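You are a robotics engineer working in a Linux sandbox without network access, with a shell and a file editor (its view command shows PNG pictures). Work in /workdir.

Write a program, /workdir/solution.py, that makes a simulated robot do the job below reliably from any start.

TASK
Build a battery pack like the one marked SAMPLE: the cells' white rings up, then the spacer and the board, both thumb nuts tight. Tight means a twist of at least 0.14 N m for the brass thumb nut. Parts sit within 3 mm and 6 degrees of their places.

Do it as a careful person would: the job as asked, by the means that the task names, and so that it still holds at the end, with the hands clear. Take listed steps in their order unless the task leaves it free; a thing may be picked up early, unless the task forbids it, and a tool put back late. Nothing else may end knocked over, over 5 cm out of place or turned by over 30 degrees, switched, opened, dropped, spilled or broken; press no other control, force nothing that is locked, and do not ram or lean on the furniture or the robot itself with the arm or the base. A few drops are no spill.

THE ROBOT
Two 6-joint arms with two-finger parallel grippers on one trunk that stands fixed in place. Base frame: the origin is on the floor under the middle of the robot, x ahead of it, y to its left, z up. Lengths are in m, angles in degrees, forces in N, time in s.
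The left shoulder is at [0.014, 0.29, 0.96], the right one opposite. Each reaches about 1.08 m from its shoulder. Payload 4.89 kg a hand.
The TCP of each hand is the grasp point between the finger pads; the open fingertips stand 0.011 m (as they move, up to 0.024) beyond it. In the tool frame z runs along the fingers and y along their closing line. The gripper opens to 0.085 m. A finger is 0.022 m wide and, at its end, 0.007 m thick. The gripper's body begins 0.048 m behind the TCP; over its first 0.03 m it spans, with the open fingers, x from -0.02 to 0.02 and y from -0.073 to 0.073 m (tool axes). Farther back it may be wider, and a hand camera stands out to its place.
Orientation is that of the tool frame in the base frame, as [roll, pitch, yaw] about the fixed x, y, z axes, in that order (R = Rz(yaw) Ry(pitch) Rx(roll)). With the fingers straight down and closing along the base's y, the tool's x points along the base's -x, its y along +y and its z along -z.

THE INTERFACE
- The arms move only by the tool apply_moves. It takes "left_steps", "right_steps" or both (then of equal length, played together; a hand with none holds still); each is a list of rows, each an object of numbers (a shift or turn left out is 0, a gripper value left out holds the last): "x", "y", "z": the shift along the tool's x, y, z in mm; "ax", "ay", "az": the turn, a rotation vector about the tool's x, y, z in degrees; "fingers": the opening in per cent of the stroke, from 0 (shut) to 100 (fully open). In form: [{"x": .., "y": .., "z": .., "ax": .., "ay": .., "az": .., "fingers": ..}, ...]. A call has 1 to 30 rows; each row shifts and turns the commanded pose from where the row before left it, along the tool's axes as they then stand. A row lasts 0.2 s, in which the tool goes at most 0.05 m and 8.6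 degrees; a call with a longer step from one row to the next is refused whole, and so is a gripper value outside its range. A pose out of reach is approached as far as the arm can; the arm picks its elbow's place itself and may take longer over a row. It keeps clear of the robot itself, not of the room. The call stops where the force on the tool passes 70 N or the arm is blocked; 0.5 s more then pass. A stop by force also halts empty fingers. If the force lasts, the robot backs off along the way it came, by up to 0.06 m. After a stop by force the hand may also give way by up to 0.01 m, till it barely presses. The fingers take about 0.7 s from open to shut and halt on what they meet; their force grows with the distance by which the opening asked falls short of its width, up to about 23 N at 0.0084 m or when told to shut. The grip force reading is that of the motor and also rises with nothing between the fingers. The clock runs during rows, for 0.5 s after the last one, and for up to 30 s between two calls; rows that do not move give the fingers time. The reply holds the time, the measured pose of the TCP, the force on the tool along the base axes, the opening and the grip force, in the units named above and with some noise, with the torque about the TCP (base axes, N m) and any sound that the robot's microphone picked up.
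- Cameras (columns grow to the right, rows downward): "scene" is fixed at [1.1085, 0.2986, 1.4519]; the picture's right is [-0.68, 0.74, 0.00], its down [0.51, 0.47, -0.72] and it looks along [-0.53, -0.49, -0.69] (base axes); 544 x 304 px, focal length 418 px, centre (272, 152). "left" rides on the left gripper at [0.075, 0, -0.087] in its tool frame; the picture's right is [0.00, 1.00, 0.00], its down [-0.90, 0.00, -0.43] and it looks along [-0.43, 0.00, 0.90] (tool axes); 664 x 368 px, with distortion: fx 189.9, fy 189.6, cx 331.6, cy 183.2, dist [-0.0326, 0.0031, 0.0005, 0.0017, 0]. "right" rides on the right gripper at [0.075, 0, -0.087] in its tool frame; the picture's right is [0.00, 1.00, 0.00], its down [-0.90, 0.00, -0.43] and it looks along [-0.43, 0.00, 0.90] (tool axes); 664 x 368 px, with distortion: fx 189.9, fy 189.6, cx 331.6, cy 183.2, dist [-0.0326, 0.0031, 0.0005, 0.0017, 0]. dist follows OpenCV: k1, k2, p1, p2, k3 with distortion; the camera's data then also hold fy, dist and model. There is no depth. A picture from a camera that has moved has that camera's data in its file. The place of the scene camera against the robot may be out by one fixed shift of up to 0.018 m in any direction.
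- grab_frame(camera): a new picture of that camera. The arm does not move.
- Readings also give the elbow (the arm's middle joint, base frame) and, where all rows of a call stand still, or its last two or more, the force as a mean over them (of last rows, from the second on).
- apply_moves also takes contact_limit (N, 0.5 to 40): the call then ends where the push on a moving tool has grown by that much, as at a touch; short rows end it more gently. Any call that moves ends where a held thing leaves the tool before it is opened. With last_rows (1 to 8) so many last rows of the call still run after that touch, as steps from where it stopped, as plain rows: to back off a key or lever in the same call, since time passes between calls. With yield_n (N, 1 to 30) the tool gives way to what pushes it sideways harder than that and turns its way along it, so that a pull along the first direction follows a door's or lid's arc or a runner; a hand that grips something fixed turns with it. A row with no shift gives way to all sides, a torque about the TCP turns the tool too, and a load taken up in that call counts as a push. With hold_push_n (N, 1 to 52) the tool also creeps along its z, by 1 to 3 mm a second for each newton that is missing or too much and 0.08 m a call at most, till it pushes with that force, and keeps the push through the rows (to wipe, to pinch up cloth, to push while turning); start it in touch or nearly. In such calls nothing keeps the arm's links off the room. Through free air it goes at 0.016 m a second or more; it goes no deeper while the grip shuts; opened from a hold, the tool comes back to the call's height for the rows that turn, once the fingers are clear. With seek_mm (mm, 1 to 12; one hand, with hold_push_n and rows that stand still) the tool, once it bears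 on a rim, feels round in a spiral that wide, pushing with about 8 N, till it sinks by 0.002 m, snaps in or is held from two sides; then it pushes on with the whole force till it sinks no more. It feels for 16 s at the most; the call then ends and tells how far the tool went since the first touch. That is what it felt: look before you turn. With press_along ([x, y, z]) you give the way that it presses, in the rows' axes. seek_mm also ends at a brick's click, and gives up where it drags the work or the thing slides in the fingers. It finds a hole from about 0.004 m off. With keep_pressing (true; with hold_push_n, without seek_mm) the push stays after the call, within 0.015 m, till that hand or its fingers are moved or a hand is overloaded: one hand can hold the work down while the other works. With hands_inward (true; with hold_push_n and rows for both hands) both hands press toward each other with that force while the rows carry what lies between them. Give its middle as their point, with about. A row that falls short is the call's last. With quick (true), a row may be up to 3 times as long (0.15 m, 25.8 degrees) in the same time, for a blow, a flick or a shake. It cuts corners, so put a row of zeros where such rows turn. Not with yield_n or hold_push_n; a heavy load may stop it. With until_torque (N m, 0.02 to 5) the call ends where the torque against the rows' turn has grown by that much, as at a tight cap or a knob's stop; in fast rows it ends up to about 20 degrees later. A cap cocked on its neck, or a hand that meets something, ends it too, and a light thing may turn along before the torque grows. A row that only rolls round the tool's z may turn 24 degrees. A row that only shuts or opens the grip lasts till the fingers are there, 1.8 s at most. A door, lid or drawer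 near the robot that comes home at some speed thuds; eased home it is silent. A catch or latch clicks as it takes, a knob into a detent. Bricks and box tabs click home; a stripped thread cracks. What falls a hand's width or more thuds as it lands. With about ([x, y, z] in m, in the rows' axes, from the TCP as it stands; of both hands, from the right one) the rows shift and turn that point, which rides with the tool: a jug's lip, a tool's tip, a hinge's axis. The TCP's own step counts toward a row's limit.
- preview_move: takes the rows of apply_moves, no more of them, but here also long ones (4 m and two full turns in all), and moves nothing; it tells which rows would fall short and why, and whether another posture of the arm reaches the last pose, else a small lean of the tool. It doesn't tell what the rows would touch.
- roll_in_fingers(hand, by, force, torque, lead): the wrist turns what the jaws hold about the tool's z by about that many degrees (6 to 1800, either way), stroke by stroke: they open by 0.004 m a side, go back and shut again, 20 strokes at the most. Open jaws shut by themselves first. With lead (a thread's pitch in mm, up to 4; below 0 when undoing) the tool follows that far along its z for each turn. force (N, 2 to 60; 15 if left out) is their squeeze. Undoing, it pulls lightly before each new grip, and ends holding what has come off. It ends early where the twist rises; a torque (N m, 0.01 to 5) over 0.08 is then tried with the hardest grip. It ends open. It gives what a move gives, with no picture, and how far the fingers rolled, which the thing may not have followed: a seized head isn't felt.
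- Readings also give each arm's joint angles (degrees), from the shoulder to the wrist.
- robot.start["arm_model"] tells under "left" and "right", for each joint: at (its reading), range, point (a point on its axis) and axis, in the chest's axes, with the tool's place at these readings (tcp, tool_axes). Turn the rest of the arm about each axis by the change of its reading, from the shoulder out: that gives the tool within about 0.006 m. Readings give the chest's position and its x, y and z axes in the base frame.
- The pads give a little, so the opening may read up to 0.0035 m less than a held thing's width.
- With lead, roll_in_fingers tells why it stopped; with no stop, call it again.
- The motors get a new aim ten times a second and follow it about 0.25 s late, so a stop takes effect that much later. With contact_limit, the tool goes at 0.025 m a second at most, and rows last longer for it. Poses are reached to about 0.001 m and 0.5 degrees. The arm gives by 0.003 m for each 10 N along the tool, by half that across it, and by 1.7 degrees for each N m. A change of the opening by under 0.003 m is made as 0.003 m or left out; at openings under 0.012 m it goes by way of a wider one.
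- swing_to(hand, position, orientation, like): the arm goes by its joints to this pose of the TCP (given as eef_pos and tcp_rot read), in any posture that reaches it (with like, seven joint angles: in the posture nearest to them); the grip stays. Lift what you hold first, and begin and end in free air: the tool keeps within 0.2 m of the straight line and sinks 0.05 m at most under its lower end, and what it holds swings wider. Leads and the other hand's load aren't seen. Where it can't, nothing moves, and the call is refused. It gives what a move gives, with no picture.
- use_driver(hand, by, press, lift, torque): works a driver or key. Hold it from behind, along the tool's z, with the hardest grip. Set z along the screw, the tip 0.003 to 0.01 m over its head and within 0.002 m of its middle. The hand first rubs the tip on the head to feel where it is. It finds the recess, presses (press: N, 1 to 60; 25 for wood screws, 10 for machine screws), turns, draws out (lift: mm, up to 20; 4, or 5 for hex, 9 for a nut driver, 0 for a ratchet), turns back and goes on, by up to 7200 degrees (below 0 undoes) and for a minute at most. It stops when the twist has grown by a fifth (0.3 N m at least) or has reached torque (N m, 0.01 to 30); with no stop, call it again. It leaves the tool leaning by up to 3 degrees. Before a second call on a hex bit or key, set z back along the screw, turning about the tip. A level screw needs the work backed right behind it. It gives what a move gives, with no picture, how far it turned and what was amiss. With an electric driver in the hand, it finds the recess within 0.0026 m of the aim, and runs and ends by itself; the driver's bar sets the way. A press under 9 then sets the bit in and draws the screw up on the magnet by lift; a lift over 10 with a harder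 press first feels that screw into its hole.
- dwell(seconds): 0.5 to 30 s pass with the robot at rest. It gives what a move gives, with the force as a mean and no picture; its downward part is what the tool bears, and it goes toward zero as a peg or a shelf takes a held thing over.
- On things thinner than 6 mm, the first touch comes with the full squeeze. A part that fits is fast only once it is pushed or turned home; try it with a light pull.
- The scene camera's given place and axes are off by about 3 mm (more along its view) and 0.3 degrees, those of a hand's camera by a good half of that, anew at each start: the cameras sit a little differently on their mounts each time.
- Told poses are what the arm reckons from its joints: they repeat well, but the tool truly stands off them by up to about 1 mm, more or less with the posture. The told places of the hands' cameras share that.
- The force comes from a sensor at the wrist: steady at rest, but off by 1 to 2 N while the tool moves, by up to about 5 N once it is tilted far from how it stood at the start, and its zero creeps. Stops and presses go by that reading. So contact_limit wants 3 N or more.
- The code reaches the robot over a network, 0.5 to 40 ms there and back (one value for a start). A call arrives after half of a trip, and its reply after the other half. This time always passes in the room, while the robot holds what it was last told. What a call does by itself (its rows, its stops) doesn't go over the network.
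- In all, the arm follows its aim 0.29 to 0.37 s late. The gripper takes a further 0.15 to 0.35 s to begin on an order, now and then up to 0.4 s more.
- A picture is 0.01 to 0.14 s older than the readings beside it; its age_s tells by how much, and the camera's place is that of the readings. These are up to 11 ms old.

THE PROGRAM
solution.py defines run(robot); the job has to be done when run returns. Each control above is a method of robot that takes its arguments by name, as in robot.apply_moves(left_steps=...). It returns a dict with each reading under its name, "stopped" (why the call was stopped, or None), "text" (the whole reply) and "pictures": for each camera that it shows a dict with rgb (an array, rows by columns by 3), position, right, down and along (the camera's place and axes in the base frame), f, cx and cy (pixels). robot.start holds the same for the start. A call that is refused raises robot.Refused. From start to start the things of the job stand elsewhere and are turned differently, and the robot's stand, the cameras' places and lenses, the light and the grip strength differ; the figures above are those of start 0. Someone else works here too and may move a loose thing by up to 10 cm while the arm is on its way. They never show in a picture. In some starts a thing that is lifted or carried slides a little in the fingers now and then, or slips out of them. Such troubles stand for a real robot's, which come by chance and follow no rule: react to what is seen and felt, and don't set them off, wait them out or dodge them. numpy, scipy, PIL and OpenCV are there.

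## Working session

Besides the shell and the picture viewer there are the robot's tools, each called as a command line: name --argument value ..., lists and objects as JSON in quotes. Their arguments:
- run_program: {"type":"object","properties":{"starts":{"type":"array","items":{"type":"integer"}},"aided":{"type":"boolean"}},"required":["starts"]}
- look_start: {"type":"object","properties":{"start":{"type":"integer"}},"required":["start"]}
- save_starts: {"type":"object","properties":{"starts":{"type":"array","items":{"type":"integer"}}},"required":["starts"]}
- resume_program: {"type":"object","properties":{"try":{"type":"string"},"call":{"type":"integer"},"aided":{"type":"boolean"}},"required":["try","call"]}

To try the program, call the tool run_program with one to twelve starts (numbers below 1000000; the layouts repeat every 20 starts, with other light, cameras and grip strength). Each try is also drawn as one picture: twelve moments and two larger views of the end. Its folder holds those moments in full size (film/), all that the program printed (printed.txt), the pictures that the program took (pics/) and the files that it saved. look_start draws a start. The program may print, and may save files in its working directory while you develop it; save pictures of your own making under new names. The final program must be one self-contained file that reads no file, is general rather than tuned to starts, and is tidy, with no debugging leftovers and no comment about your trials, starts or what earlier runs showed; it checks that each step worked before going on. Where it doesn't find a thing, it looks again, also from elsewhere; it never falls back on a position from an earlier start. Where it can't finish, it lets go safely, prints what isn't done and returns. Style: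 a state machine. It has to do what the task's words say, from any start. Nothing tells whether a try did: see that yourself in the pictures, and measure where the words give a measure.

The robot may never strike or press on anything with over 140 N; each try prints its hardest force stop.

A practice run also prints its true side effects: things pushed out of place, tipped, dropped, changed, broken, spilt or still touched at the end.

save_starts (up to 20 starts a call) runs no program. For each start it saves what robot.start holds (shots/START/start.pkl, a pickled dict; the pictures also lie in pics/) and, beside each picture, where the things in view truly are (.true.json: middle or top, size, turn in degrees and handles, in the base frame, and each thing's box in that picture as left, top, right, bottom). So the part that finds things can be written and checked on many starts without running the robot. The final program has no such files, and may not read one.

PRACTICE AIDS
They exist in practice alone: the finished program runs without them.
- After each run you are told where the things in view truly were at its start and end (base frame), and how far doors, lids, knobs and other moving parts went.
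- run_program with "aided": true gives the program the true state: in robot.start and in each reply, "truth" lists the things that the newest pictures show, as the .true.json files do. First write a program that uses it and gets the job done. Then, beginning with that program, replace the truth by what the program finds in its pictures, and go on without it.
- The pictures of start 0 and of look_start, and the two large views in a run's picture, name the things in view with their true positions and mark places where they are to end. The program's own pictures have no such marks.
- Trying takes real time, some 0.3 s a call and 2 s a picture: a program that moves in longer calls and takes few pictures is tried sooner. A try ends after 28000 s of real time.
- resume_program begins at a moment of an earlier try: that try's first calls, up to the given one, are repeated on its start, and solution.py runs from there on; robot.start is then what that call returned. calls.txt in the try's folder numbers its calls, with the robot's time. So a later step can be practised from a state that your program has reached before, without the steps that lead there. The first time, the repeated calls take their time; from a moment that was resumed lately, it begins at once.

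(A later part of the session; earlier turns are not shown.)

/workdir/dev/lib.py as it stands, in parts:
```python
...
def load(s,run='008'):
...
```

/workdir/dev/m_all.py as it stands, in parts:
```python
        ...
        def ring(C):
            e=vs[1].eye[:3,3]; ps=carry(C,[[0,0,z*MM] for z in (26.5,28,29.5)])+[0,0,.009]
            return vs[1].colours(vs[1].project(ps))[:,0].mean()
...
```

View /workdir/runs/031_start2010/film.png

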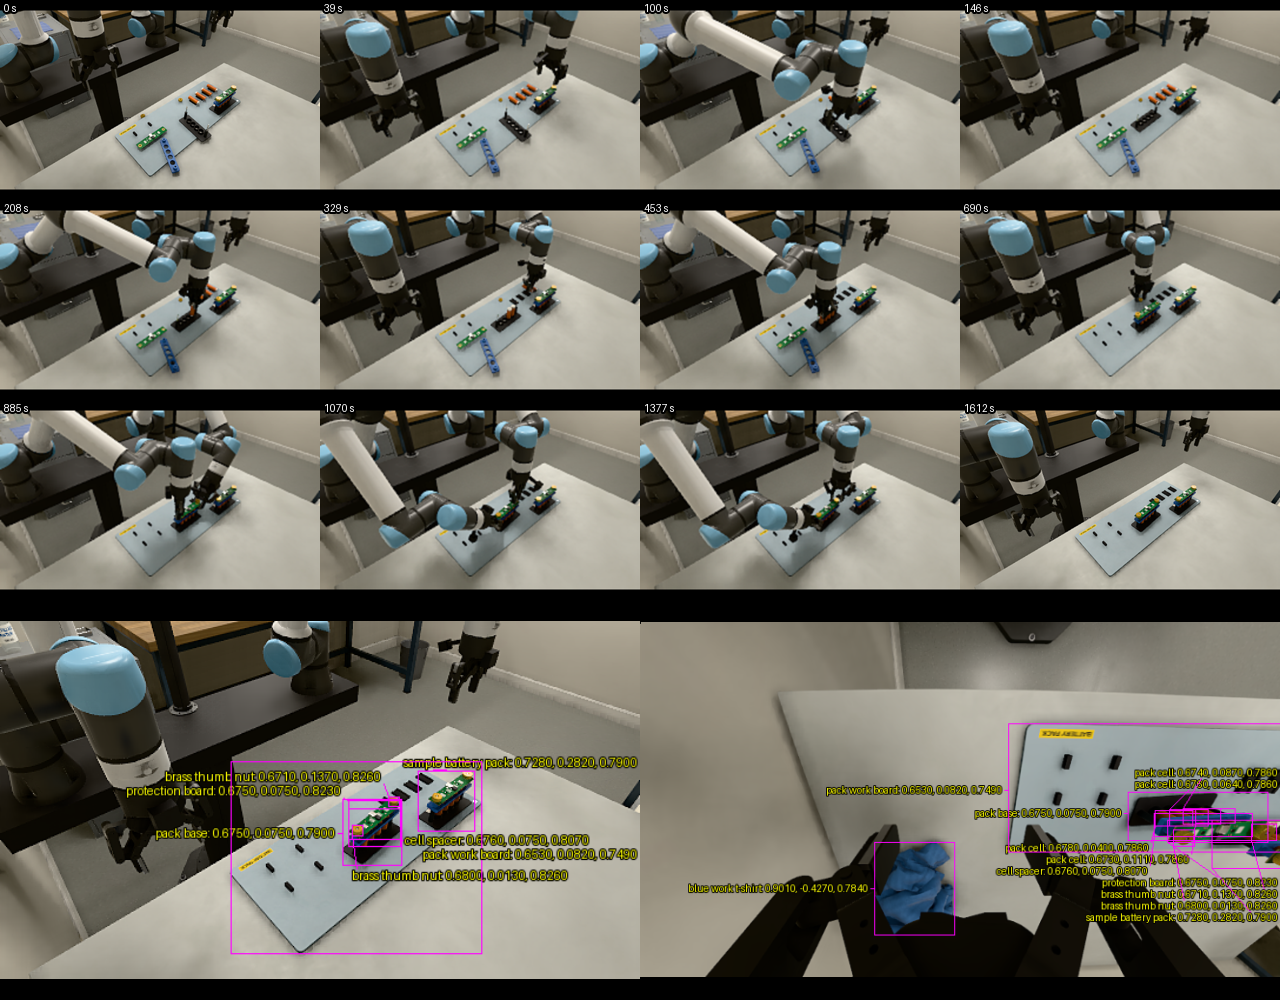

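```bash
cd /workdir && ls runs/031_start2010/pics | tail -6 && cat > dev/endm.py <<'E'
import sys,glob,cv2,numpy as np
ims=[]
for d in sorted(glob.glob(f'/workdir/runs/{sys.argv[1]}_start*')):
    f=sorted(glob.glob(d+'/pics/*_right.png'))[-1]
    im=cv2.imread(f)[125:235,232:432]
    im=cv2.resize(im,None,fx=2.2,fy=2.2,interpolation=cv2.INTER_CUBIC)
    cv2.putText(im,d[-4:],(4,18),0,.6,(0,0,255),2); ims.append(im)
while len(ims)%3: ims.append(ims[0]*0)
cv2.imwrite('/workdir/v/end.png',np.vstack([np.hstack(ims[i:i+3]) for i in range(0,len(ims),3)]))
E
python3 dev/endm.py 031; for d in runs/031_start*; do echo $d $(grep -c roll_in $d/calls.txt); done
```

```text
681_right.json
681_right.png
698_left.json
698_left.png
702_right.json
702_right.png
runs/031_start2000 7
runs/031_start2001 7
runs/031_start2002 7
runs/031_start2003 7
runs/031_start2004 8
runs/031_start2005 8
runs/031_start2006 8
runs/031_start2007 6
runs/031_start2008 7
runs/031_start2009 7
runs/031_start2010 10
runs/031_start2011 7
```

View /workdir/v/end.png

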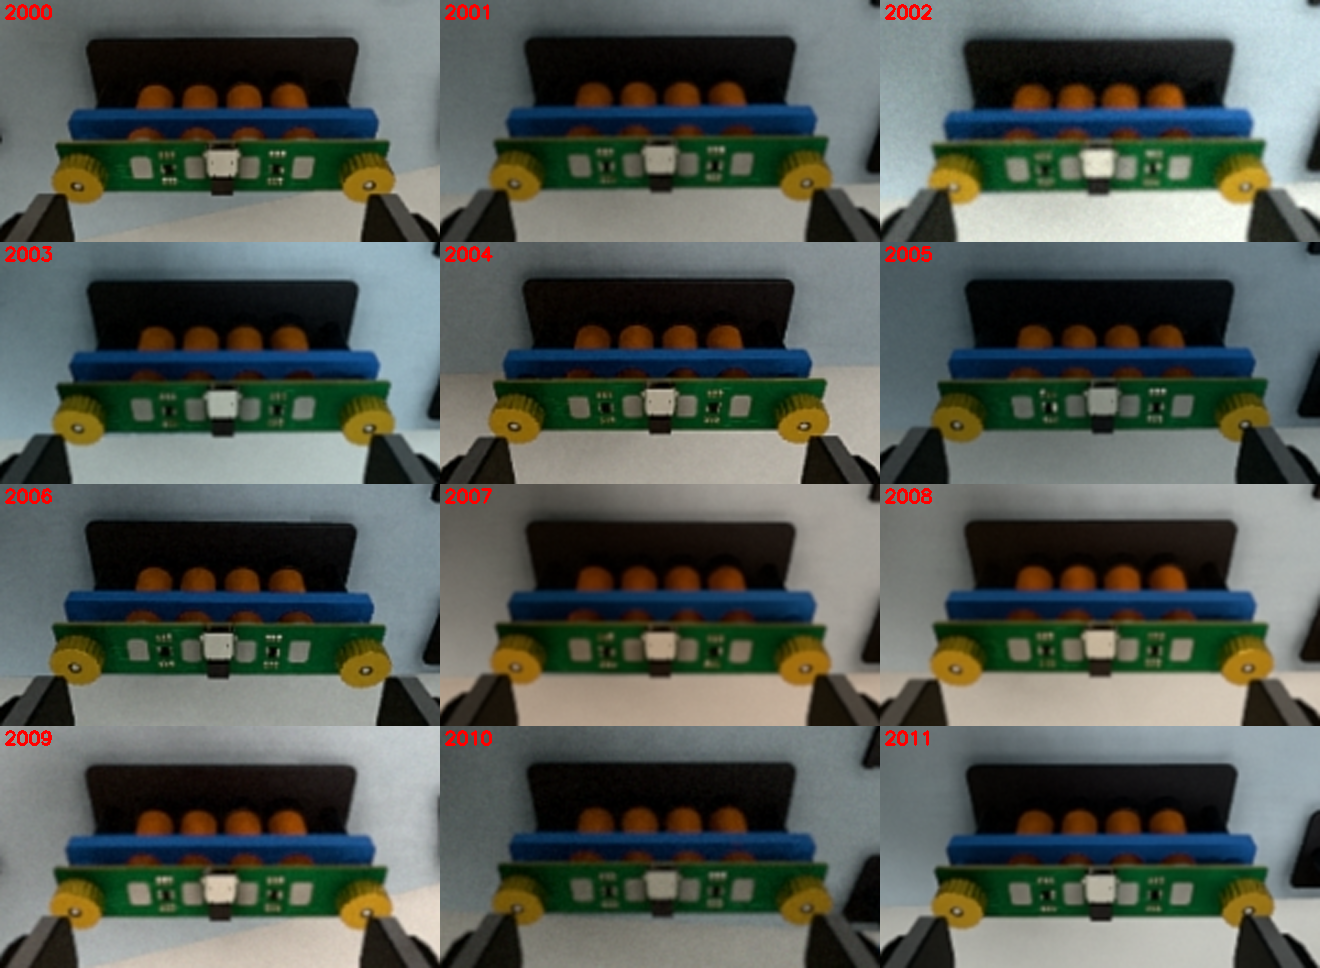

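```bash
cd /workdir && cat > dev/ringm.py <<'E'
import sys,glob,cv2,json,numpy as np
ims=[]
for d in sorted(glob.glob(f'/workdir/runs/{sys.argv[1]}_start*')):
    fs=sorted(glob.glob(d+'/pics/*_right.png')); J=lambda f:json.load(open(f[:-3]+'json'))
    last=J(fs[-1]); best=(-1e9,None)
    for f in fs:
        j=J(f)
        if np.linalg.norm(np.subtract(j['position'],last['position']))<.03 and np.dot(j['along'],last['along'])>.995:
            c=cv2.imread(f)[125:235,232:432].astype(int); b,g,r=c[...,0],c[...,1],c[...,2]
            s=((b>1.6*r+15)&(b>g)).sum()-5*((g>1.4*r)&(g>1.2*b)&(g>40)).sum()
            if s>best[0]: best=(s,f)
    im=cv2.resize(cv2.imread(best[1])[125:235,232:432],None,fx=2.2,fy=2.2,interpolation=cv2.INTER_CUBIC)
    cv2.putText(im,d[-4:],(4,18),0,.6,(0,0,255),2); ims.append(im)
while len(ims)%3: ims.append(ims[0]*0)
cv2.imwrite('/workdir/v/ring.png',np.vstack([np.hstack(ims[i:i+3]) for i in range(0,len(ims),3)]))
E
python3 dev/ringm.py 031
```

```text
(no output)
```

View /workdir/v/ring.png

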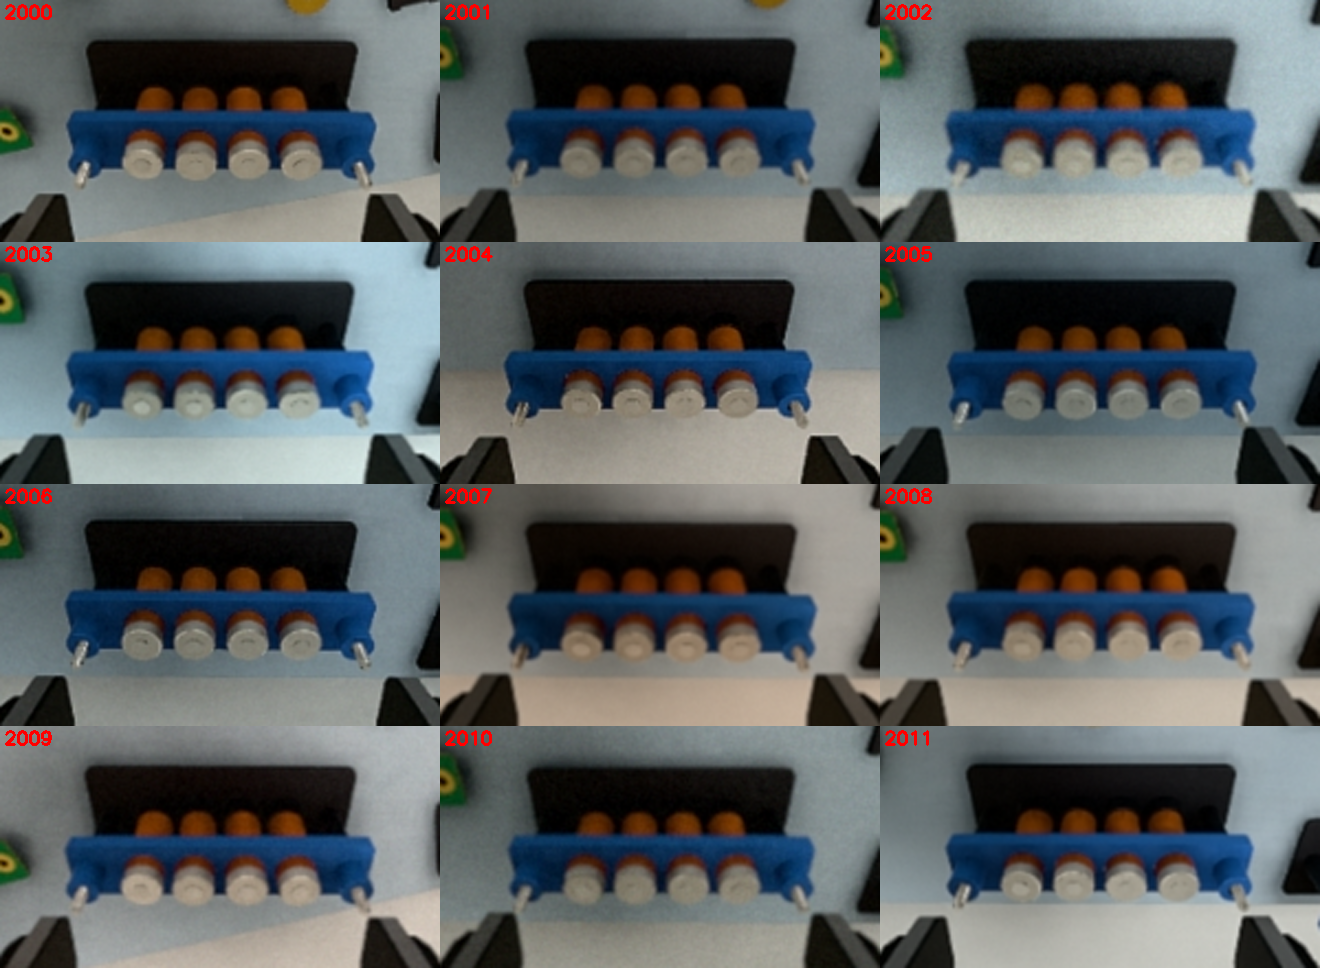

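run_program --starts '[2012,2013,2014,2015,2016,2017,2018,2019,2030,2032,2034,2037]'

```text
start 2012: the program ran to its end; ended at 1241 s after 551 calls; force stops 0; side effects: none; picture: runs/032_start2012/film.png
truly, at the start (base frame, m): pack base middle [0.499, -0.052, 0.79], turned 84.0 degrees; pack cell middle [0.568, 0.243, 0.761], turned 90.0 degrees; pack cell middle [0.568, 0.193, 0.761], turned 90.0 degrees; pack cell middle [0.568, 0.143, 0.761], turned 90.0 degrees; pack cell middle [0.568, 0.093, 0.761], turned 90.0 degrees; cell spacer middle [0.544, -0.278, 0.766], turned 101.0 degrees; protection board middle [0.603, -0.208, 0.762], turned -90.0 degrees; brass thumb nut middle [0.738, 0.003, 0.746], turned -64.0 degrees; brass thumb nut middle [0.455, -0.28, 0.746], turned -2.0 degrees; sample battery pack middle [0.678, 0.182, 0.79], turned -90.0 degrees; blue work t-shirt middle [0.851, -0.527, 0.784], its own corners (two of the hem, then the upper outer ends) [[0.842, -0.433, 0.743], [0.87, -0.538, 0.742], [0.721, -0.446, 0.752], [0.91, -0.458, 0.741]], the middle of its top edge [0.818, -0.637, 0.745], 12% lying open; pack work board middle [0.603, -0.018, 0.749], turned -90.0 degrees
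truly, at the end (base frame, m): pack base middle [0.631, -0.028, 0.79], turned 88.0 degrees; pack cell middle [0.63, -0.064, 0.786], turned -83.0 degrees; pack cell middle [0.631, -0.04, 0.786], turned -101.0 degrees; pack cell middle [0.631, -0.016, 0.786], turned -100.0 degrees; pack cell middle [0.632, 0.008, 0.786], turned -84.0 degrees; cell spacer middle [0.632, -0.028, 0.807], turned 89.0 degrees; protection board middle [0.631, -0.028, 0.823], turned -92.0 degrees; brass thumb nut middle [0.633, 0.034, 0.827], turned -64.0 degrees; brass thumb nut middle [0.629, -0.09, 0.826], turned -131.0 degrees; sample battery pack middle [0.678, 0.182, 0.79], turned -90.0 degrees; blue work t-shirt middle [0.851, -0.527, 0.784], its own corners (two of the hem, then the upper outer ends) [[0.842, -0.433, 0.743], [0.87, -0.538, 0.742], [0.721, -0.446, 0.752], [0.91, -0.458, 0.741]], the middle of its top edge [0.818, -0.637, 0.745], 12% lying open
The pack is built and both nuts are tight.

start 2013: the program ran to its end; ended at 1322 s after 657 calls; force stops 0; side effects: none; picture: runs/032_start2013/film.png
truly, at the start (base frame, m): pack base middle [0.706, 0.059, 0.788], turned 137.0 degrees; pack cell middle [0.54, 0.328, 0.761], turned 92.0 degrees; pack cell middle [0.542, 0.278, 0.761], turned 92.0 degrees; pack cell middle [0.543, 0.228, 0.761], turned 92.0 degrees; pack cell middle [0.545, 0.178, 0.761], turned 92.0 degrees; cell spacer middle [0.53, -0.069, 0.764], turned 106.0 degrees; protection board middle [0.588, -0.122, 0.762], turned -88.0 degrees; brass thumb nut middle [0.564, 0.141, 0.754], turned -110.0 degrees; brass thumb nut middle [0.593, 0.075, 0.754], turned -11.0 degrees; sample battery pack middle [0.652, 0.27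, 0.79], turned -88.0 degrees; pack work board middle [0.583, 0.068, 0.749], turned -88.0 degrees
truly, at the end (base frame, m): pack base middle [0.659, 0.059, 0.79], turned 90.0 degrees; pack cell middle [0.658, 0.024, 0.786], turned -80.0 degrees; pack cell middle [0.659, 0.047, 0.786], turned -102.0 degrees; pack cell middle [0.659, 0.071, 0.786], turned -99.0 degrees; pack cell middle [0.658, 0.096, 0.786], turned -82.0 degrees; cell spacer middle [0.658, 0.06, 0.807], turned 91.0 degrees; protection board middle [0.659, 0.059, 0.823], turned -90.0 degrees; brass thumb nut middle [0.658, 0.121, 0.826], turned 172.0 degrees; brass thumb nut middle [0.659, -0.003, 0.826], turned 174.0 degrees; sample battery pack middle [0.652, 0.27, 0.79], turned -88.0 degrees; blue work t-shirt middle [0.851, -0.426, 0.784], its own corners (two of the hem, then the upper outer ends) [[0.843, -0.333, 0.743], [0.87, -0.437, 0.742], [0.721, -0.346, 0.752], [0.91, -0.357, 0.741]], the middle of its top edge [0.819, -0.536, 0.745], 12% lying open
Setback in fetch_part: the right hand has missed the nut
The pack is built and both nuts are tight.

start 2014: the program ran to its end; ended at 1323 s after 551 calls; force stops 0; side effects: none; picture: runs/032_start2014/film.png
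truly, at the start (base frame, m): pack base middle [0.748, -0.018, 0.79], turned -90.0 degrees; pack cell middle [0.668, 0.243, 0.761], turned 90.0 degrees; pack cell middle [0.668, 0.193, 0.761], turned 90.0 degrees; pack cell middle [0.668, 0.143, 0.761], turned 90.0 degrees; pack cell middle [0.668, 0.093, 0.761], turned 90.0 degrees; cell spacer middle [0.628, -0.272, 0.767], turned -97.0 degrees; protection board middle [0.703, -0.208, 0.762], turned -90.0 degrees; brass thumb nut middle [0.651, 0.044, 0.754], turned -109.0 degrees; brass thumb nut middle [0.554, -0.034, 0.746], turned 135.0 degrees; sample battery pack middle [0.778, 0.182, 0.79], turned -90.0 degrees; pack work board middle [0.703, -0.018, 0.749], turned -90.0 degrees
truly, at the end (base frame, m): pack base middle [0.751, -0.019, 0.79], turned -94.0 degrees; pack cell middle [0.748, -0.055, 0.786], turned -86.0 degrees; pack cell middle [0.75, -0.031, 0.786], turned -103.0 degrees; pack cell middle [0.752, -0.007, 0.786], turned -102.0 degrees; pack cell middle [0.753, 0.017, 0.786], turned -87.0 degrees; cell spacer middle [0.751, -0.019, 0.807], turned -94.0 degrees; protection board middle [0.751, -0.019, 0.823], turned -94.0 degrees; brass thumb nut middle [0.755, 0.043, 0.826], turned -174.0 degrees; brass thumb nut middle [0.746, -0.081, 0.826], turned -18.0 degrees; sample battery pack middle [0.778, 0.182, 0.79], turned -90.0 degrees; blue work t-shirt middle [0.951, -0.527, 0.784], its own corners (two of the hem, then the upper outer ends) [[0.942, -0.433, 0.743], [0.97, -0.538, 0.742], [0.821, -0.446, 0.752], [1.01, -0.458, 0.741]], the middle of its top edge [0.918, -0.637, 0.745], 12% lying open; pack work board middle [0.703, -0.018, 0.749], turned -90.0 degrees
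The pack is built and both nuts are tight.

start 2015: the program ran to its end; ended at 1315 s after 558 calls; force stops 0; side effects: none; picture: runs/032_start2015/film.png
truly, at the start (base frame, m): pack base middle [0.671, -0.084, 0.79], turned 73.0 degrees; pack cell middle [0.678, 0.173, 0.761], turned 89.0 degrees; pack cell middle [0.678, 0.123, 0.761], turned 89.0 degrees; pack cell middle [0.677, 0.073, 0.761], turned 89.0 degrees; pack cell middle [0.677, 0.023, 0.761], turned 89.0 degrees; cell spacer middle [0.644, -0.278, 0.769], turned -91.0 degrees; protection board middle [0.709, -0.279, 0.762], turned -91.0 degrees; brass thumb nut middle [0.657, 0.25, 0.746], turned 40.0 degrees; brass thumb nut middle [0.558, -0.303, 0.746], turned 31.0 degrees; sample battery pack middle [0.788, 0.11, 0.79], turned -91.0 degrees; blue work t-shirt middle [0.951, -0.577, 0.784], its own corners (two of the hem, then the upper outer ends) [[0.942, -0.483, 0.743], [0.97, -0.588, 0.742], [0.821, -0.496, 0.752], [1.01, -0.508, 0.741]], the middle of its top edge [0.918, -0.687, 0.745], 12% lying open; pack work board middle [0.711, -0.089, 0.749], turned -91.0 degrees
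truly, at the end (base frame, m): pack base middle [0.741, -0.099, 0.79], turned 88.0 degrees; pack cell middle [0.74, -0.135, 0.786], turned -83.0 degrees; pack cell middle [0.74, -0.111, 0.786], turned -100.0 degrees; pack cell middle [0.741, -0.088, 0.786], turned -100.0 degrees; pack cell middle [0.742, -0.063, 0.786], turned -84.0 degrees; cell spacer middle [0.741, -0.1, 0.807], turned -92.0 degrees; protection board middle [0.74, -0.1, 0.823], turned -91.0 degrees; brass thumb nut middle [0.742, -0.037, 0.826], turned -74.0 degrees; brass thumb nut middle [0.739, -0.161, 0.826], turned -114.0 degrees; sample battery pack middle [0.788, 0.11, 0.79], turned -91.0 degrees; blue work t-shirt middle [0.951, -0.577, 0.784], its own corners (two of the hem, then the upper outer ends) [[0.942, -0.483, 0.743], [0.97, -0.588, 0.742], [0.821, -0.496, 0.752], [1.01, -0.508, 0.741]], the middle of its top edge [0.918, -0.687, 0.745], 12% lying open
The pack is built and both nuts are tight.

start 2016: the program ran to its end; ended at 1297 s after 597 calls; force stops 0; side effects: none; picture: runs/032_start2016/film.png
truly, at the start (base frame, m): pack base middle [0.682, -0.033, 0.789], turned -12.0 degrees; pack cell middle [0.568, 0.243, 0.761], turned 90.0 degrees; pack cell middle [0.568, 0.193, 0.761], turned 90.0 degrees; pack cell middle [0.568, 0.143, 0.761], turned 90.0 degrees; pack cell middle [0.568, 0.093, 0.761], turned 90.0 degrees; cell spacer middle [0.712, -0.172, 0.759], turned 159.0 degrees; protection board middle [0.603, -0.208, 0.762], turned -90.0 degrees; brass thumb nut middle [0.498, -0.006, 0.754], turned 178.0 degrees; brass thumb nut middle [0.466, -0.165, 0.746], turned 8.0 degrees; pack work board middle [0.603, -0.018,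 0.749], turned -90.0 degrees; sample battery pack middle [0.678, 0.182, 0.79], turned -90.0 degrees; blue work t-shirt middle [0.851, -0.527, 0.784], its own corners (two of the hem, then the upper outer ends) [[0.842, -0.433, 0.743], [0.87, -0.538, 0.742], [0.721, -0.446, 0.752], [0.91, -0.458, 0.741]], the middle of its top edge [0.818, -0.637, 0.745], 12% lying open
truly, at the end (base frame, m): pack base middle [0.626, -0.028, 0.79], turned -93.0 degrees; pack cell middle [0.625, -0.064, 0.786], turned -83.0 degrees; pack cell middle [0.626, -0.041, 0.786], turned -104.0 degrees; pack cell middle [0.627, -0.017, 0.786], turned -101.0 degrees; pack cell middle [0.628, 0.008, 0.786], turned -82.0 degrees; cell spacer middle [0.627, -0.029, 0.807], turned 88.0 degrees; protection board middle [0.626, -0.028, 0.823], turned -92.0 degrees; brass thumb nut middle [0.629, 0.033, 0.826], turned 35.0 degrees; brass thumb nut middle [0.624, -0.09, 0.826], turned -145.0 degrees; sample battery pack middle [0.678, 0.182, 0.79], turned -90.0 degrees; blue work t-shirt middle [0.851, -0.527, 0.784], its own corners (two of the hem, then the upper outer ends) [[0.842, -0.433, 0.743], [0.87, -0.538, 0.742], [0.721, -0.446, 0.752], [0.91, -0.458, 0.741]], the middle of its top edge [0.818, -0.637, 0.745], 12% lying open
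Setback in seat_part: the spacer has left the right hand
The pack is built and both nuts are tight.

start 2017: the program ran to its end; ended at 1646 s after 636 calls; force stops 0; side effects: none; picture: runs/032_start2017/film.png
truly, at the start (base frame, m): pack base middle [0.834, -0.134, 0.789], turned -13.0 degrees; pack cell middle [0.713, 0.132, 0.761], turned 90.0 degrees; pack cell middle [0.714, 0.082, 0.761], turned 90.0 degrees; pack cell middle [0.714, 0.032, 0.761], turned 90.0 degrees; pack cell middle [0.714, -0.018, 0.761], turned 90.0 degrees; cell spacer middle [0.856, -0.248, 0.759], turned 14.0 degrees; protection board middle [0.752, -0.319, 0.762], turned -90.0 degrees; brass thumb nut middle [0.642, 0.031, 0.754], turned 124.0 degrees; brass thumb nut middle [0.651, -0.221, 0.754], turned 171.0 degrees; sample battery pack middle [0.824, 0.072, 0.79], turned -90.0 degrees; pack work board middle [0.751, -0.129, 0.749], turned -90.0 degrees
truly, at the end (base frame, m): pack base middle [0.758, -0.139, 0.79], turned 93.0 degrees; pack cell middle [0.759, -0.175, 0.786], turned -77.0 degrees; pack cell middle [0.758, -0.151, 0.786], turned -100.0 degrees; pack cell middle [0.757, -0.127, 0.786], turned -95.0 degrees; pack cell middle [0.755, -0.103, 0.786], turned -91.0 degrees; cell spacer middle [0.758, -0.139, 0.807], turned 94.0 degrees; protection board middle [0.757, -0.139, 0.823], turned -86.0 degrees; brass thumb nut middle [0.754, -0.077, 0.826], turned 22.0 degrees; brass thumb nut middle [0.761, -0.2, 0.826], turned 33.0 degrees; sample battery pack middle [0.824, 0.072, 0.79], turned -90.0 degrees; blue work t-shirt middle [1.001, -0.627, 0.784], its own corners (two of the hem, then the upper outer ends) [[0.992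, -0.533, 0.743], [1.02, -0.638, 0.742], [0.871, -0.546, 0.752], [1.06, -0.558, 0.741]], the middle of its top edge [0.968, -0.737, 0.745], 12% lying open
Setback in seat_part: the base is not where it was
The pack is built and both nuts are tight.

start 2018: the program ran to its end; ended at 1825 s after 726 calls; force stops 0; side effects: none; picture: runs/032_start2018/film.png
truly, at the start (base frame, m): pack base middle [0.426, -0.033, 0.787], turned -94.0 degrees; pack cell middle [0.518, 0.243, 0.761], turned 90.0 degrees; pack cell middle [0.518, 0.193, 0.761], turned 90.0 degrees; pack cell middle [0.518, 0.143, 0.761], turned 90.0 degrees; pack cell middle [0.518, 0.093, 0.761], turned 90.0 degrees; cell spacer middle [0.488, -0.208, 0.769], turned -90.0 degrees; protection board middle [0.553, -0.208, 0.762], turned -90.0 degrees; brass thumb nut middle [0.435, 0.161, 0.754], turned -89.0 degrees; brass thumb nut middle [0.417, -0.211, 0.746], turned 6.0 degrees; sample battery pack middle [0.628, 0.182, 0.79], turned -90.0 degrees; blue work t-shirt middle [0.801, -0.527, 0.784], its own corners (two of the hem, then the upper outer ends) [[0.792, -0.433, 0.743], [0.82, -0.538, 0.742], [0.671, -0.446, 0.752], [0.86, -0.458, 0.741]], the middle of its top edge [0.768, -0.637, 0.745], 12% lying open; pack work board middle [0.553, -0.018, 0.749], turned -90.0 degrees
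truly, at the end (base frame, m): pack base middle [0.58, -0.029, 0.79], turned -93.0 degrees; pack cell middle [0.579, -0.065, 0.786], turned -83.0 degrees; pack cell middle [0.58, -0.041, 0.786], turned -101.0 degrees; pack cell middle [0.581, -0.017, 0.786], turned -100.0 degrees; pack cell middle [0.582, 0.007, 0.786], turned -83.0 degrees; cell spacer middle [0.581, -0.029, 0.807], turned -93.0 degrees; protection board middle [0.58, -0.029, 0.823], turned -93.0 degrees; brass thumb nut middle [0.583, 0.033, 0.827], turned 149.0 degrees; brass thumb nut middle [0.577, -0.091, 0.826], turned -70.0 degrees; sample battery pack middle [0.628, 0.182, 0.79], turned -90.0 degrees; blue work t-shirt middle [0.801, -0.527, 0.784], its own corners (two of the hem, then the upper outer ends) [[0.792, -0.433, 0.743], [0.82, -0.538, 0.742], [0.671, -0.446, 0.752], [0.86, -0.458, 0.741]], the middle of its top edge [0.768, -0.637, 0.745], 12% lying open
Setback in fetch_part: the nut has left the left hand
The pack is built and both nuts are tight.

start 2019: the program ran to its end; ended at 1302 s after 598 calls; force stops 0; side effects: none; picture: runs/032_start2019/film.png
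truly, at the start (base frame, m): pack base middle [0.788, 0.055, 0.788], turned 9.0 degrees; pack cell middle [0.606, 0.324, 0.761], turned 95.0 degrees; pack cell middle [0.61, 0.274, 0.761], turned 95.0 degrees; pack cell middle [0.614, 0.225, 0.761], turned 95.0 degrees; pack cell middle [0.618, 0.175, 0.761], turned 95.0 degrees; cell spacer middle [0.748, -0.125, 0.759], turned -81.0 degrees; protection board middle [0.677, -0.123, 0.762], turned -85.0 degrees; brass thumb nut middle [0.547, 0.332, 0.754], turned -5.0 degrees; brass thumb nut middle [0.543, 0.054, 0.754], turned 108.0 degrees; sample battery pack middle [0.72, 0.272, 0.79], turned -85.0 degrees; pack work board middle [0.662, 0.067, 0.749], turned -85.0 degrees
truly, at the end (base frame, m): pack base middle [0.692, 0.059, 0.79], turned 91.0 degrees; pack cell middle [0.692, 0.023, 0.786], turned -80.0 degrees; pack cell middle [0.692, 0.047, 0.786], turned -96.0 degrees; pack cell middle [0.691, 0.071, 0.786], turned -97.0 degrees; pack cell middle [0.691, 0.095, 0.786], turned -81.0 degrees; cell spacer middle [0.691, 0.059, 0.807], turned -89.0 degrees; protection board middle [0.691, 0.059, 0.823], turned -89.0 degrees; brass thumb nut middle [0.691, 0.121, 0.826], turned -119.0 degrees; brass thumb nut middle [0.693, -0.003, 0.826], turned -103.0 degrees; sample battery pack middle [0.721, 0.272, 0.79], turned -85.0 degrees; blue work t-shirt middle [0.901, -0.427, 0.784], its own corners (two of the hem, then the upper outer ends) [[0.892, -0.333, 0.743], [0.92, -0.438, 0.742], [0.771, -0.346, 0.752], [0.96, -0.358, 0.741]], the middle of its top edge [0.868, -0.537, 0.745], 12% lying open
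The pack is built and both nuts are tight.

start 2030: the program ran to its end; ended at 1504 s after 630 calls; force stops 0; side effects: none; picture: runs/032_start2030/film.png
truly, at the start (base frame, m): pack base middle [0.732, 0.068, 0.789], turned -5.0 degrees; pack cell middle [0.618, 0.343, 0.761], turned 90.0 degrees; pack cell middle [0.618, 0.293, 0.761], turned 90.0 degrees; pack cell middle [0.618, 0.243, 0.761], turned 90.0 degrees; pack cell middle [0.618, 0.193, 0.761], turned 90.0 degrees; cell spacer middle [0.756, -0.109, 0.759], turned -23.0 degrees; protection board middle [0.653, -0.108, 0.762], turned -90.0 degrees; brass thumb nut middle [0.567, 0.149, 0.754], turned -72.0 degrees; brass thumb nut middle [0.524, -0.058, 0.748], turned 92.0 degrees; sample battery pack middle [0.728, 0.282, 0.79], turned -90.0 degrees; pack work board middle [0.653, 0.082, 0.749], turned -90.0 degrees
truly, at the end (base frame, m): pack base middle [0.683, 0.073, 0.79], turned -92.0 degrees; pack cell middle [0.681, 0.037, 0.786], turned -84.0 degrees; pack cell middle [0.682, 0.061, 0.786], turned -101.0 degrees; pack cell middle [0.683, 0.085, 0.786], turned -102.0 degrees; pack cell middle [0.684, 0.109, 0.786], turned -85.0 degrees; cell spacer middle [0.683, 0.073, 0.807], turned -92.0 degrees; protection board middle [0.683, 0.073, 0.823], turned -91.0 degrees; brass thumb nut middle [0.685, 0.135, 0.826], turned -88.0 degrees; brass thumb nut middle [0.68, 0.011, 0.826], turned -102.0 degrees; sample battery pack middle [0.728, 0.282, 0.79], turned -90.0 degrees; blue work t-shirt middle [0.901, -0.427, 0.784], its own corners (two of the hem, then the upper outer ends) [[0.892, -0.333, 0.743], [0.92, -0.438, 0.742], [0.771, -0.346, 0.752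], [0.96, -0.358, 0.741]], the middle of its top edge [0.868, -0.537, 0.745], 12% lying open
The pack is built and both nuts are tight.

start 2032: the program ran to its end; ended at 1428 s after 662 calls; force stops 0; side effects: none; picture: runs/032_start2032/film.png
truly, at the start (base frame, m): pack base middle [0.499, -0.052, 0.79], turned 84.0 degrees; pack cell middle [0.568, 0.243, 0.761], turned 90.0 degrees; pack cell middle [0.568, 0.193, 0.761], turned 90.0 degrees; pack cell middle [0.568, 0.143, 0.761], turned 90.0 degrees; pack cell middle [0.568, 0.093, 0.761], turned 90.0 degrees; cell spacer middle [0.544, -0.278, 0.766], turned 101.0 degrees; protection board middle [0.603, -0.208, 0.762], turned -90.0 degrees; brass thumb nut middle [0.738, 0.003, 0.746], turned -64.0 degrees; brass thumb nut middle [0.455, -0.28, 0.746], turned -2.0 degrees; blue work t-shirt middle [0.851, -0.526, 0.784], its own corners (two of the hem, then the upper outer ends) [[0.843, -0.433, 0.743], [0.87, -0.537, 0.742], [0.722, -0.446, 0.752], [0.91, -0.457, 0.741]], the middle of its top edge [0.819, -0.636, 0.745], 12% lying open; sample battery pack middle [0.678, 0.182, 0.79], turned -90.0 degrees; pack work board middle [0.603, -0.018, 0.749], turned -90.0 degrees
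truly, at the end (base frame, m): pack base middle [0.631, -0.023, 0.79], turned 89.0 degrees; pack cell middle [0.63, -0.059, 0.786], turned -99.0 degrees; pack cell middle [0.631, -0.035, 0.786], turned -106.0 degrees; pack cell middle [0.631, -0.011, 0.786], turned -113.0 degrees; pack cell middle [0.632, 0.013, 0.786], turned -83.0 degrees; cell spacer middle [0.631, -0.024, 0.807], turned 89.0 degrees; protection board middle [0.632, -0.024, 0.823], turned -91.0 degrees; brass thumb nut middle [0.632, 0.039, 0.827], turned -72.0 degrees; brass thumb nut middle [0.63, -0.085, 0.826], turned -163.0 degrees; sample battery pack middle [0.678, 0.182, 0.79], turned -90.0 degrees; blue work t-shirt middle [0.851, -0.526, 0.784], its own corners (two of the hem, then the upper outer ends) [[0.843, -0.433, 0.743], [0.87, -0.537, 0.742], [0.722, -0.446, 0.752], [0.91, -0.457, 0.741]], the middle of its top edge [0.819, -0.636, 0.745], 12% lying open; pack work board middle [0.603, -0.018, 0.749], turned -90.0 degrees
Setback in seat_part: the spacer has left the right hand
Setback in fetch_part: the fingers met something on their way to the spacer
The pack is built and both nuts are tight.

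start 2034: the program ran to its end; ended at 1293 s after 591 calls; force stops 0; side effects: none; picture: runs/032_start2034/film.png
truly, at the start (base frame, m): pack base middle [0.748, -0.018, 0.79], turned -90.0 degrees; pack cell middle [0.668, 0.243, 0.761], turned 90.0 degrees; pack cell middle [0.668, 0.193, 0.761], turned 90.0 degrees; pack cell middle [0.668, 0.143, 0.761], turned 90.0 degrees; pack cell middle [0.668, 0.093, 0.761], turned 90.0 degrees; cell spacer middle [0.628, -0.272, 0.767], turned -97.0 degrees; protection board middle [0.703, -0.208, 0.762], turned -90.0 degrees; brass thumb nut middle [0.651, 0.044, 0.754], turned -109.0 degrees; brass thumb nut middle [0.554, -0.034, 0.746], turned 135.0 degrees; sample battery pack middle [0.778, 0.182, 0.79], turned -90.0 degrees; pack work board middle [0.703, -0.018, 0.749], turned -90.0 degrees
truly, at the end (base frame, m): pack base middle [0.751, -0.021, 0.79], turned -85.0 degrees; pack cell middle [0.754, -0.057, 0.786], turned -78.0 degrees; pack cell middle [0.752, -0.033, 0.786], turned -94.0 degrees; pack cell middle [0.75, -0.009, 0.786], turned -91.0 degrees; pack cell middle [0.748, 0.015, 0.786], turned -75.0 degrees; cell spacer middle [0.751, -0.021, 0.807], turned -85.0 degrees; protection board middle [0.751, -0.021, 0.823], turned 96.0 degrees; brass thumb nut middle [0.746, 0.041, 0.827], turned -111.0 degrees; brass thumb nut middle [0.757, -0.083, 0.826], turned -75.0 degrees; sample battery pack middle [0.778, 0.182, 0.79], turned -90.0 degrees; blue work t-shirt middle [0.951, -0.527, 0.784], its own corners (two of the hem, then the upper outer ends) [[0.942, -0.433, 0.743], [0.97, -0.538, 0.742], [0.821, -0.446, 0.752], [1.01, -0.458, 0.741]], the middle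 of its top edge [0.918, -0.637, 0.745], 12% lying open; pack work board middle [0.703, -0.018, 0.749], turned -90.0 degrees
Setback in seat_part: the board does not go home
The pack is built and both nuts are tight.

start 2037: the program ran to its end; ended at 1286 s after 597 calls; force stops 0; side effects: none; picture: runs/032_start2037/film.png
truly, at the start (base frame, m): pack base middle [0.834, -0.134, 0.789], turned -13.0 degrees; pack cell middle [0.713, 0.132, 0.761], turned 90.0 degrees; pack cell middle [0.714, 0.082, 0.761], turned 91.0 degrees; pack cell middle [0.714, 0.032, 0.761], turned 91.0 degrees; pack cell middle [0.714, -0.018, 0.761], turned 90.0 degrees; cell spacer middle [0.856, -0.248, 0.759], turned 14.0 degrees; protection board middle [0.752, -0.319, 0.762], turned -90.0 degrees; brass thumb nut middle [0.642, 0.031, 0.754], turned 124.0 degrees; brass thumb nut middle [0.651, -0.221, 0.754], turned 171.0 degrees; sample battery pack middle [0.824, 0.072, 0.79], turned -90.0 degrees; pack work board middle [0.751, -0.129, 0.749], turned -90.0 degrees
truly, at the end (base frame, m): pack base middle [0.733, -0.125, 0.79], turned 75.0 degrees; pack cell middle [0.724, -0.16, 0.786], turned -97.0 degrees; pack cell middle [0.73, -0.137, 0.786], turned -117.0 degrees; pack cell middle [0.736, -0.114, 0.786], turned -112.0 degrees; pack cell middle [0.743, -0.09, 0.786], turned -94.0 degrees; cell spacer middle [0.733, -0.126, 0.807], turned 75.0 degrees; protection board middle [0.734, -0.126, 0.823], turned -105.0 degrees; brass thumb nut middle [0.749, -0.065, 0.826], turned -2.0 degrees; brass thumb nut middle [0.717, -0.185, 0.826], turned 12.0 degrees; sample battery pack middle [0.824, 0.072, 0.79], turned -90.0 degrees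; blue work t-shirt middle [1.001, -0.626, 0.784], its own corners (two of the hem, then the upper outer ends) [[0.993, -0.533, 0.743], [1.02, -0.637, 0.742], [0.872, -0.546, 0.752], [1.06, -0.557, 0.741]], the middle of its top edge [0.969, -0.736, 0.745], 12% lying open; pack work board middle [0.751, -0.129, 0.749], turned -90.0 degrees
The pack is built and both nuts are tight.
```

```bash
cd /workdir && cmp solution.py final_031.py && echo same && python3 dev/endm.py 032 && python3 dev/ringm.py 032; for d in runs/032_start*; do echo $d $(grep -c roll_in $d/calls.txt); done; ls runs/032_start2034/pics/*.png | xargs -n1 basename | tr '\n' ' '; ls runs/032_start2034/film
```

```text
same
runs/032_start2012 6
runs/032_start2013 7
runs/032_start2014 8
runs/032_start2015 7
runs/032_start2016 7
runs/032_start2017 10
runs/032_start2018 11
runs/032_start2019 7
runs/032_start2030 9
runs/032_start2032 7
runs/032_start2034 7
runs/032_start2037 7
000_left.png 000_right.png 000_scene.png 001_scene.png 002_left.png 003_right.png 008_left.png 013_right.png 018_left.png 022_left.png 026_left.png 030_left.png 035_right.png 038_right.png 042_right.png 046_right.png 051_left.png 056_right.png 060_right.png 063_right.png 068_left.png 072_left.png 087_left.png 091_left.png 094_right.png 105_right.png 110_right.png 121_right.png 126_left.png 129_left.png 144_left.png 147_left.png 151_right.png 161_right.png 165_right.png 181_right.png 185_left.png 189_left.png 203_left.png 206_left.png 209_right.png 219_right.png 224_right.png 238_right.png 242_left.png 245_left.png 259_left.png 262_left.png 266_right.png 275_right.png 280_right.png 295_right.png 298_right.png 301_right.png 315_right.png 318_right.png 321_right.png 335_right.png 338_right.png 341_right.png 353_right.png 356_right.png 359_right.png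 380_left.png 384_right.png 387_right.png 391_right.png 399_right.png 402_right.png 405_right.png 408_right.png 422_right.png 425_right.png 428_right.png 441_right.png 445_left.png 448_left.png 451_left.png 465_left.png 468_left.png 471_left.png 484_left.png 487_left.png 494_right.png 533_left.png 537_right.png 543_left.png 579_right.png 583_left.png 590_right.png 614_left.png 618_right.png 624_left.png 641_right.png 644_right.png 00_0s.png
01_40s.png
02_78s.png
03_133s.png
04_193s.png
05_268s.png
06_338s.png
07_468s.png
08_660s.png
09_882s.png
10_1112s.png
11_1293s.png
```

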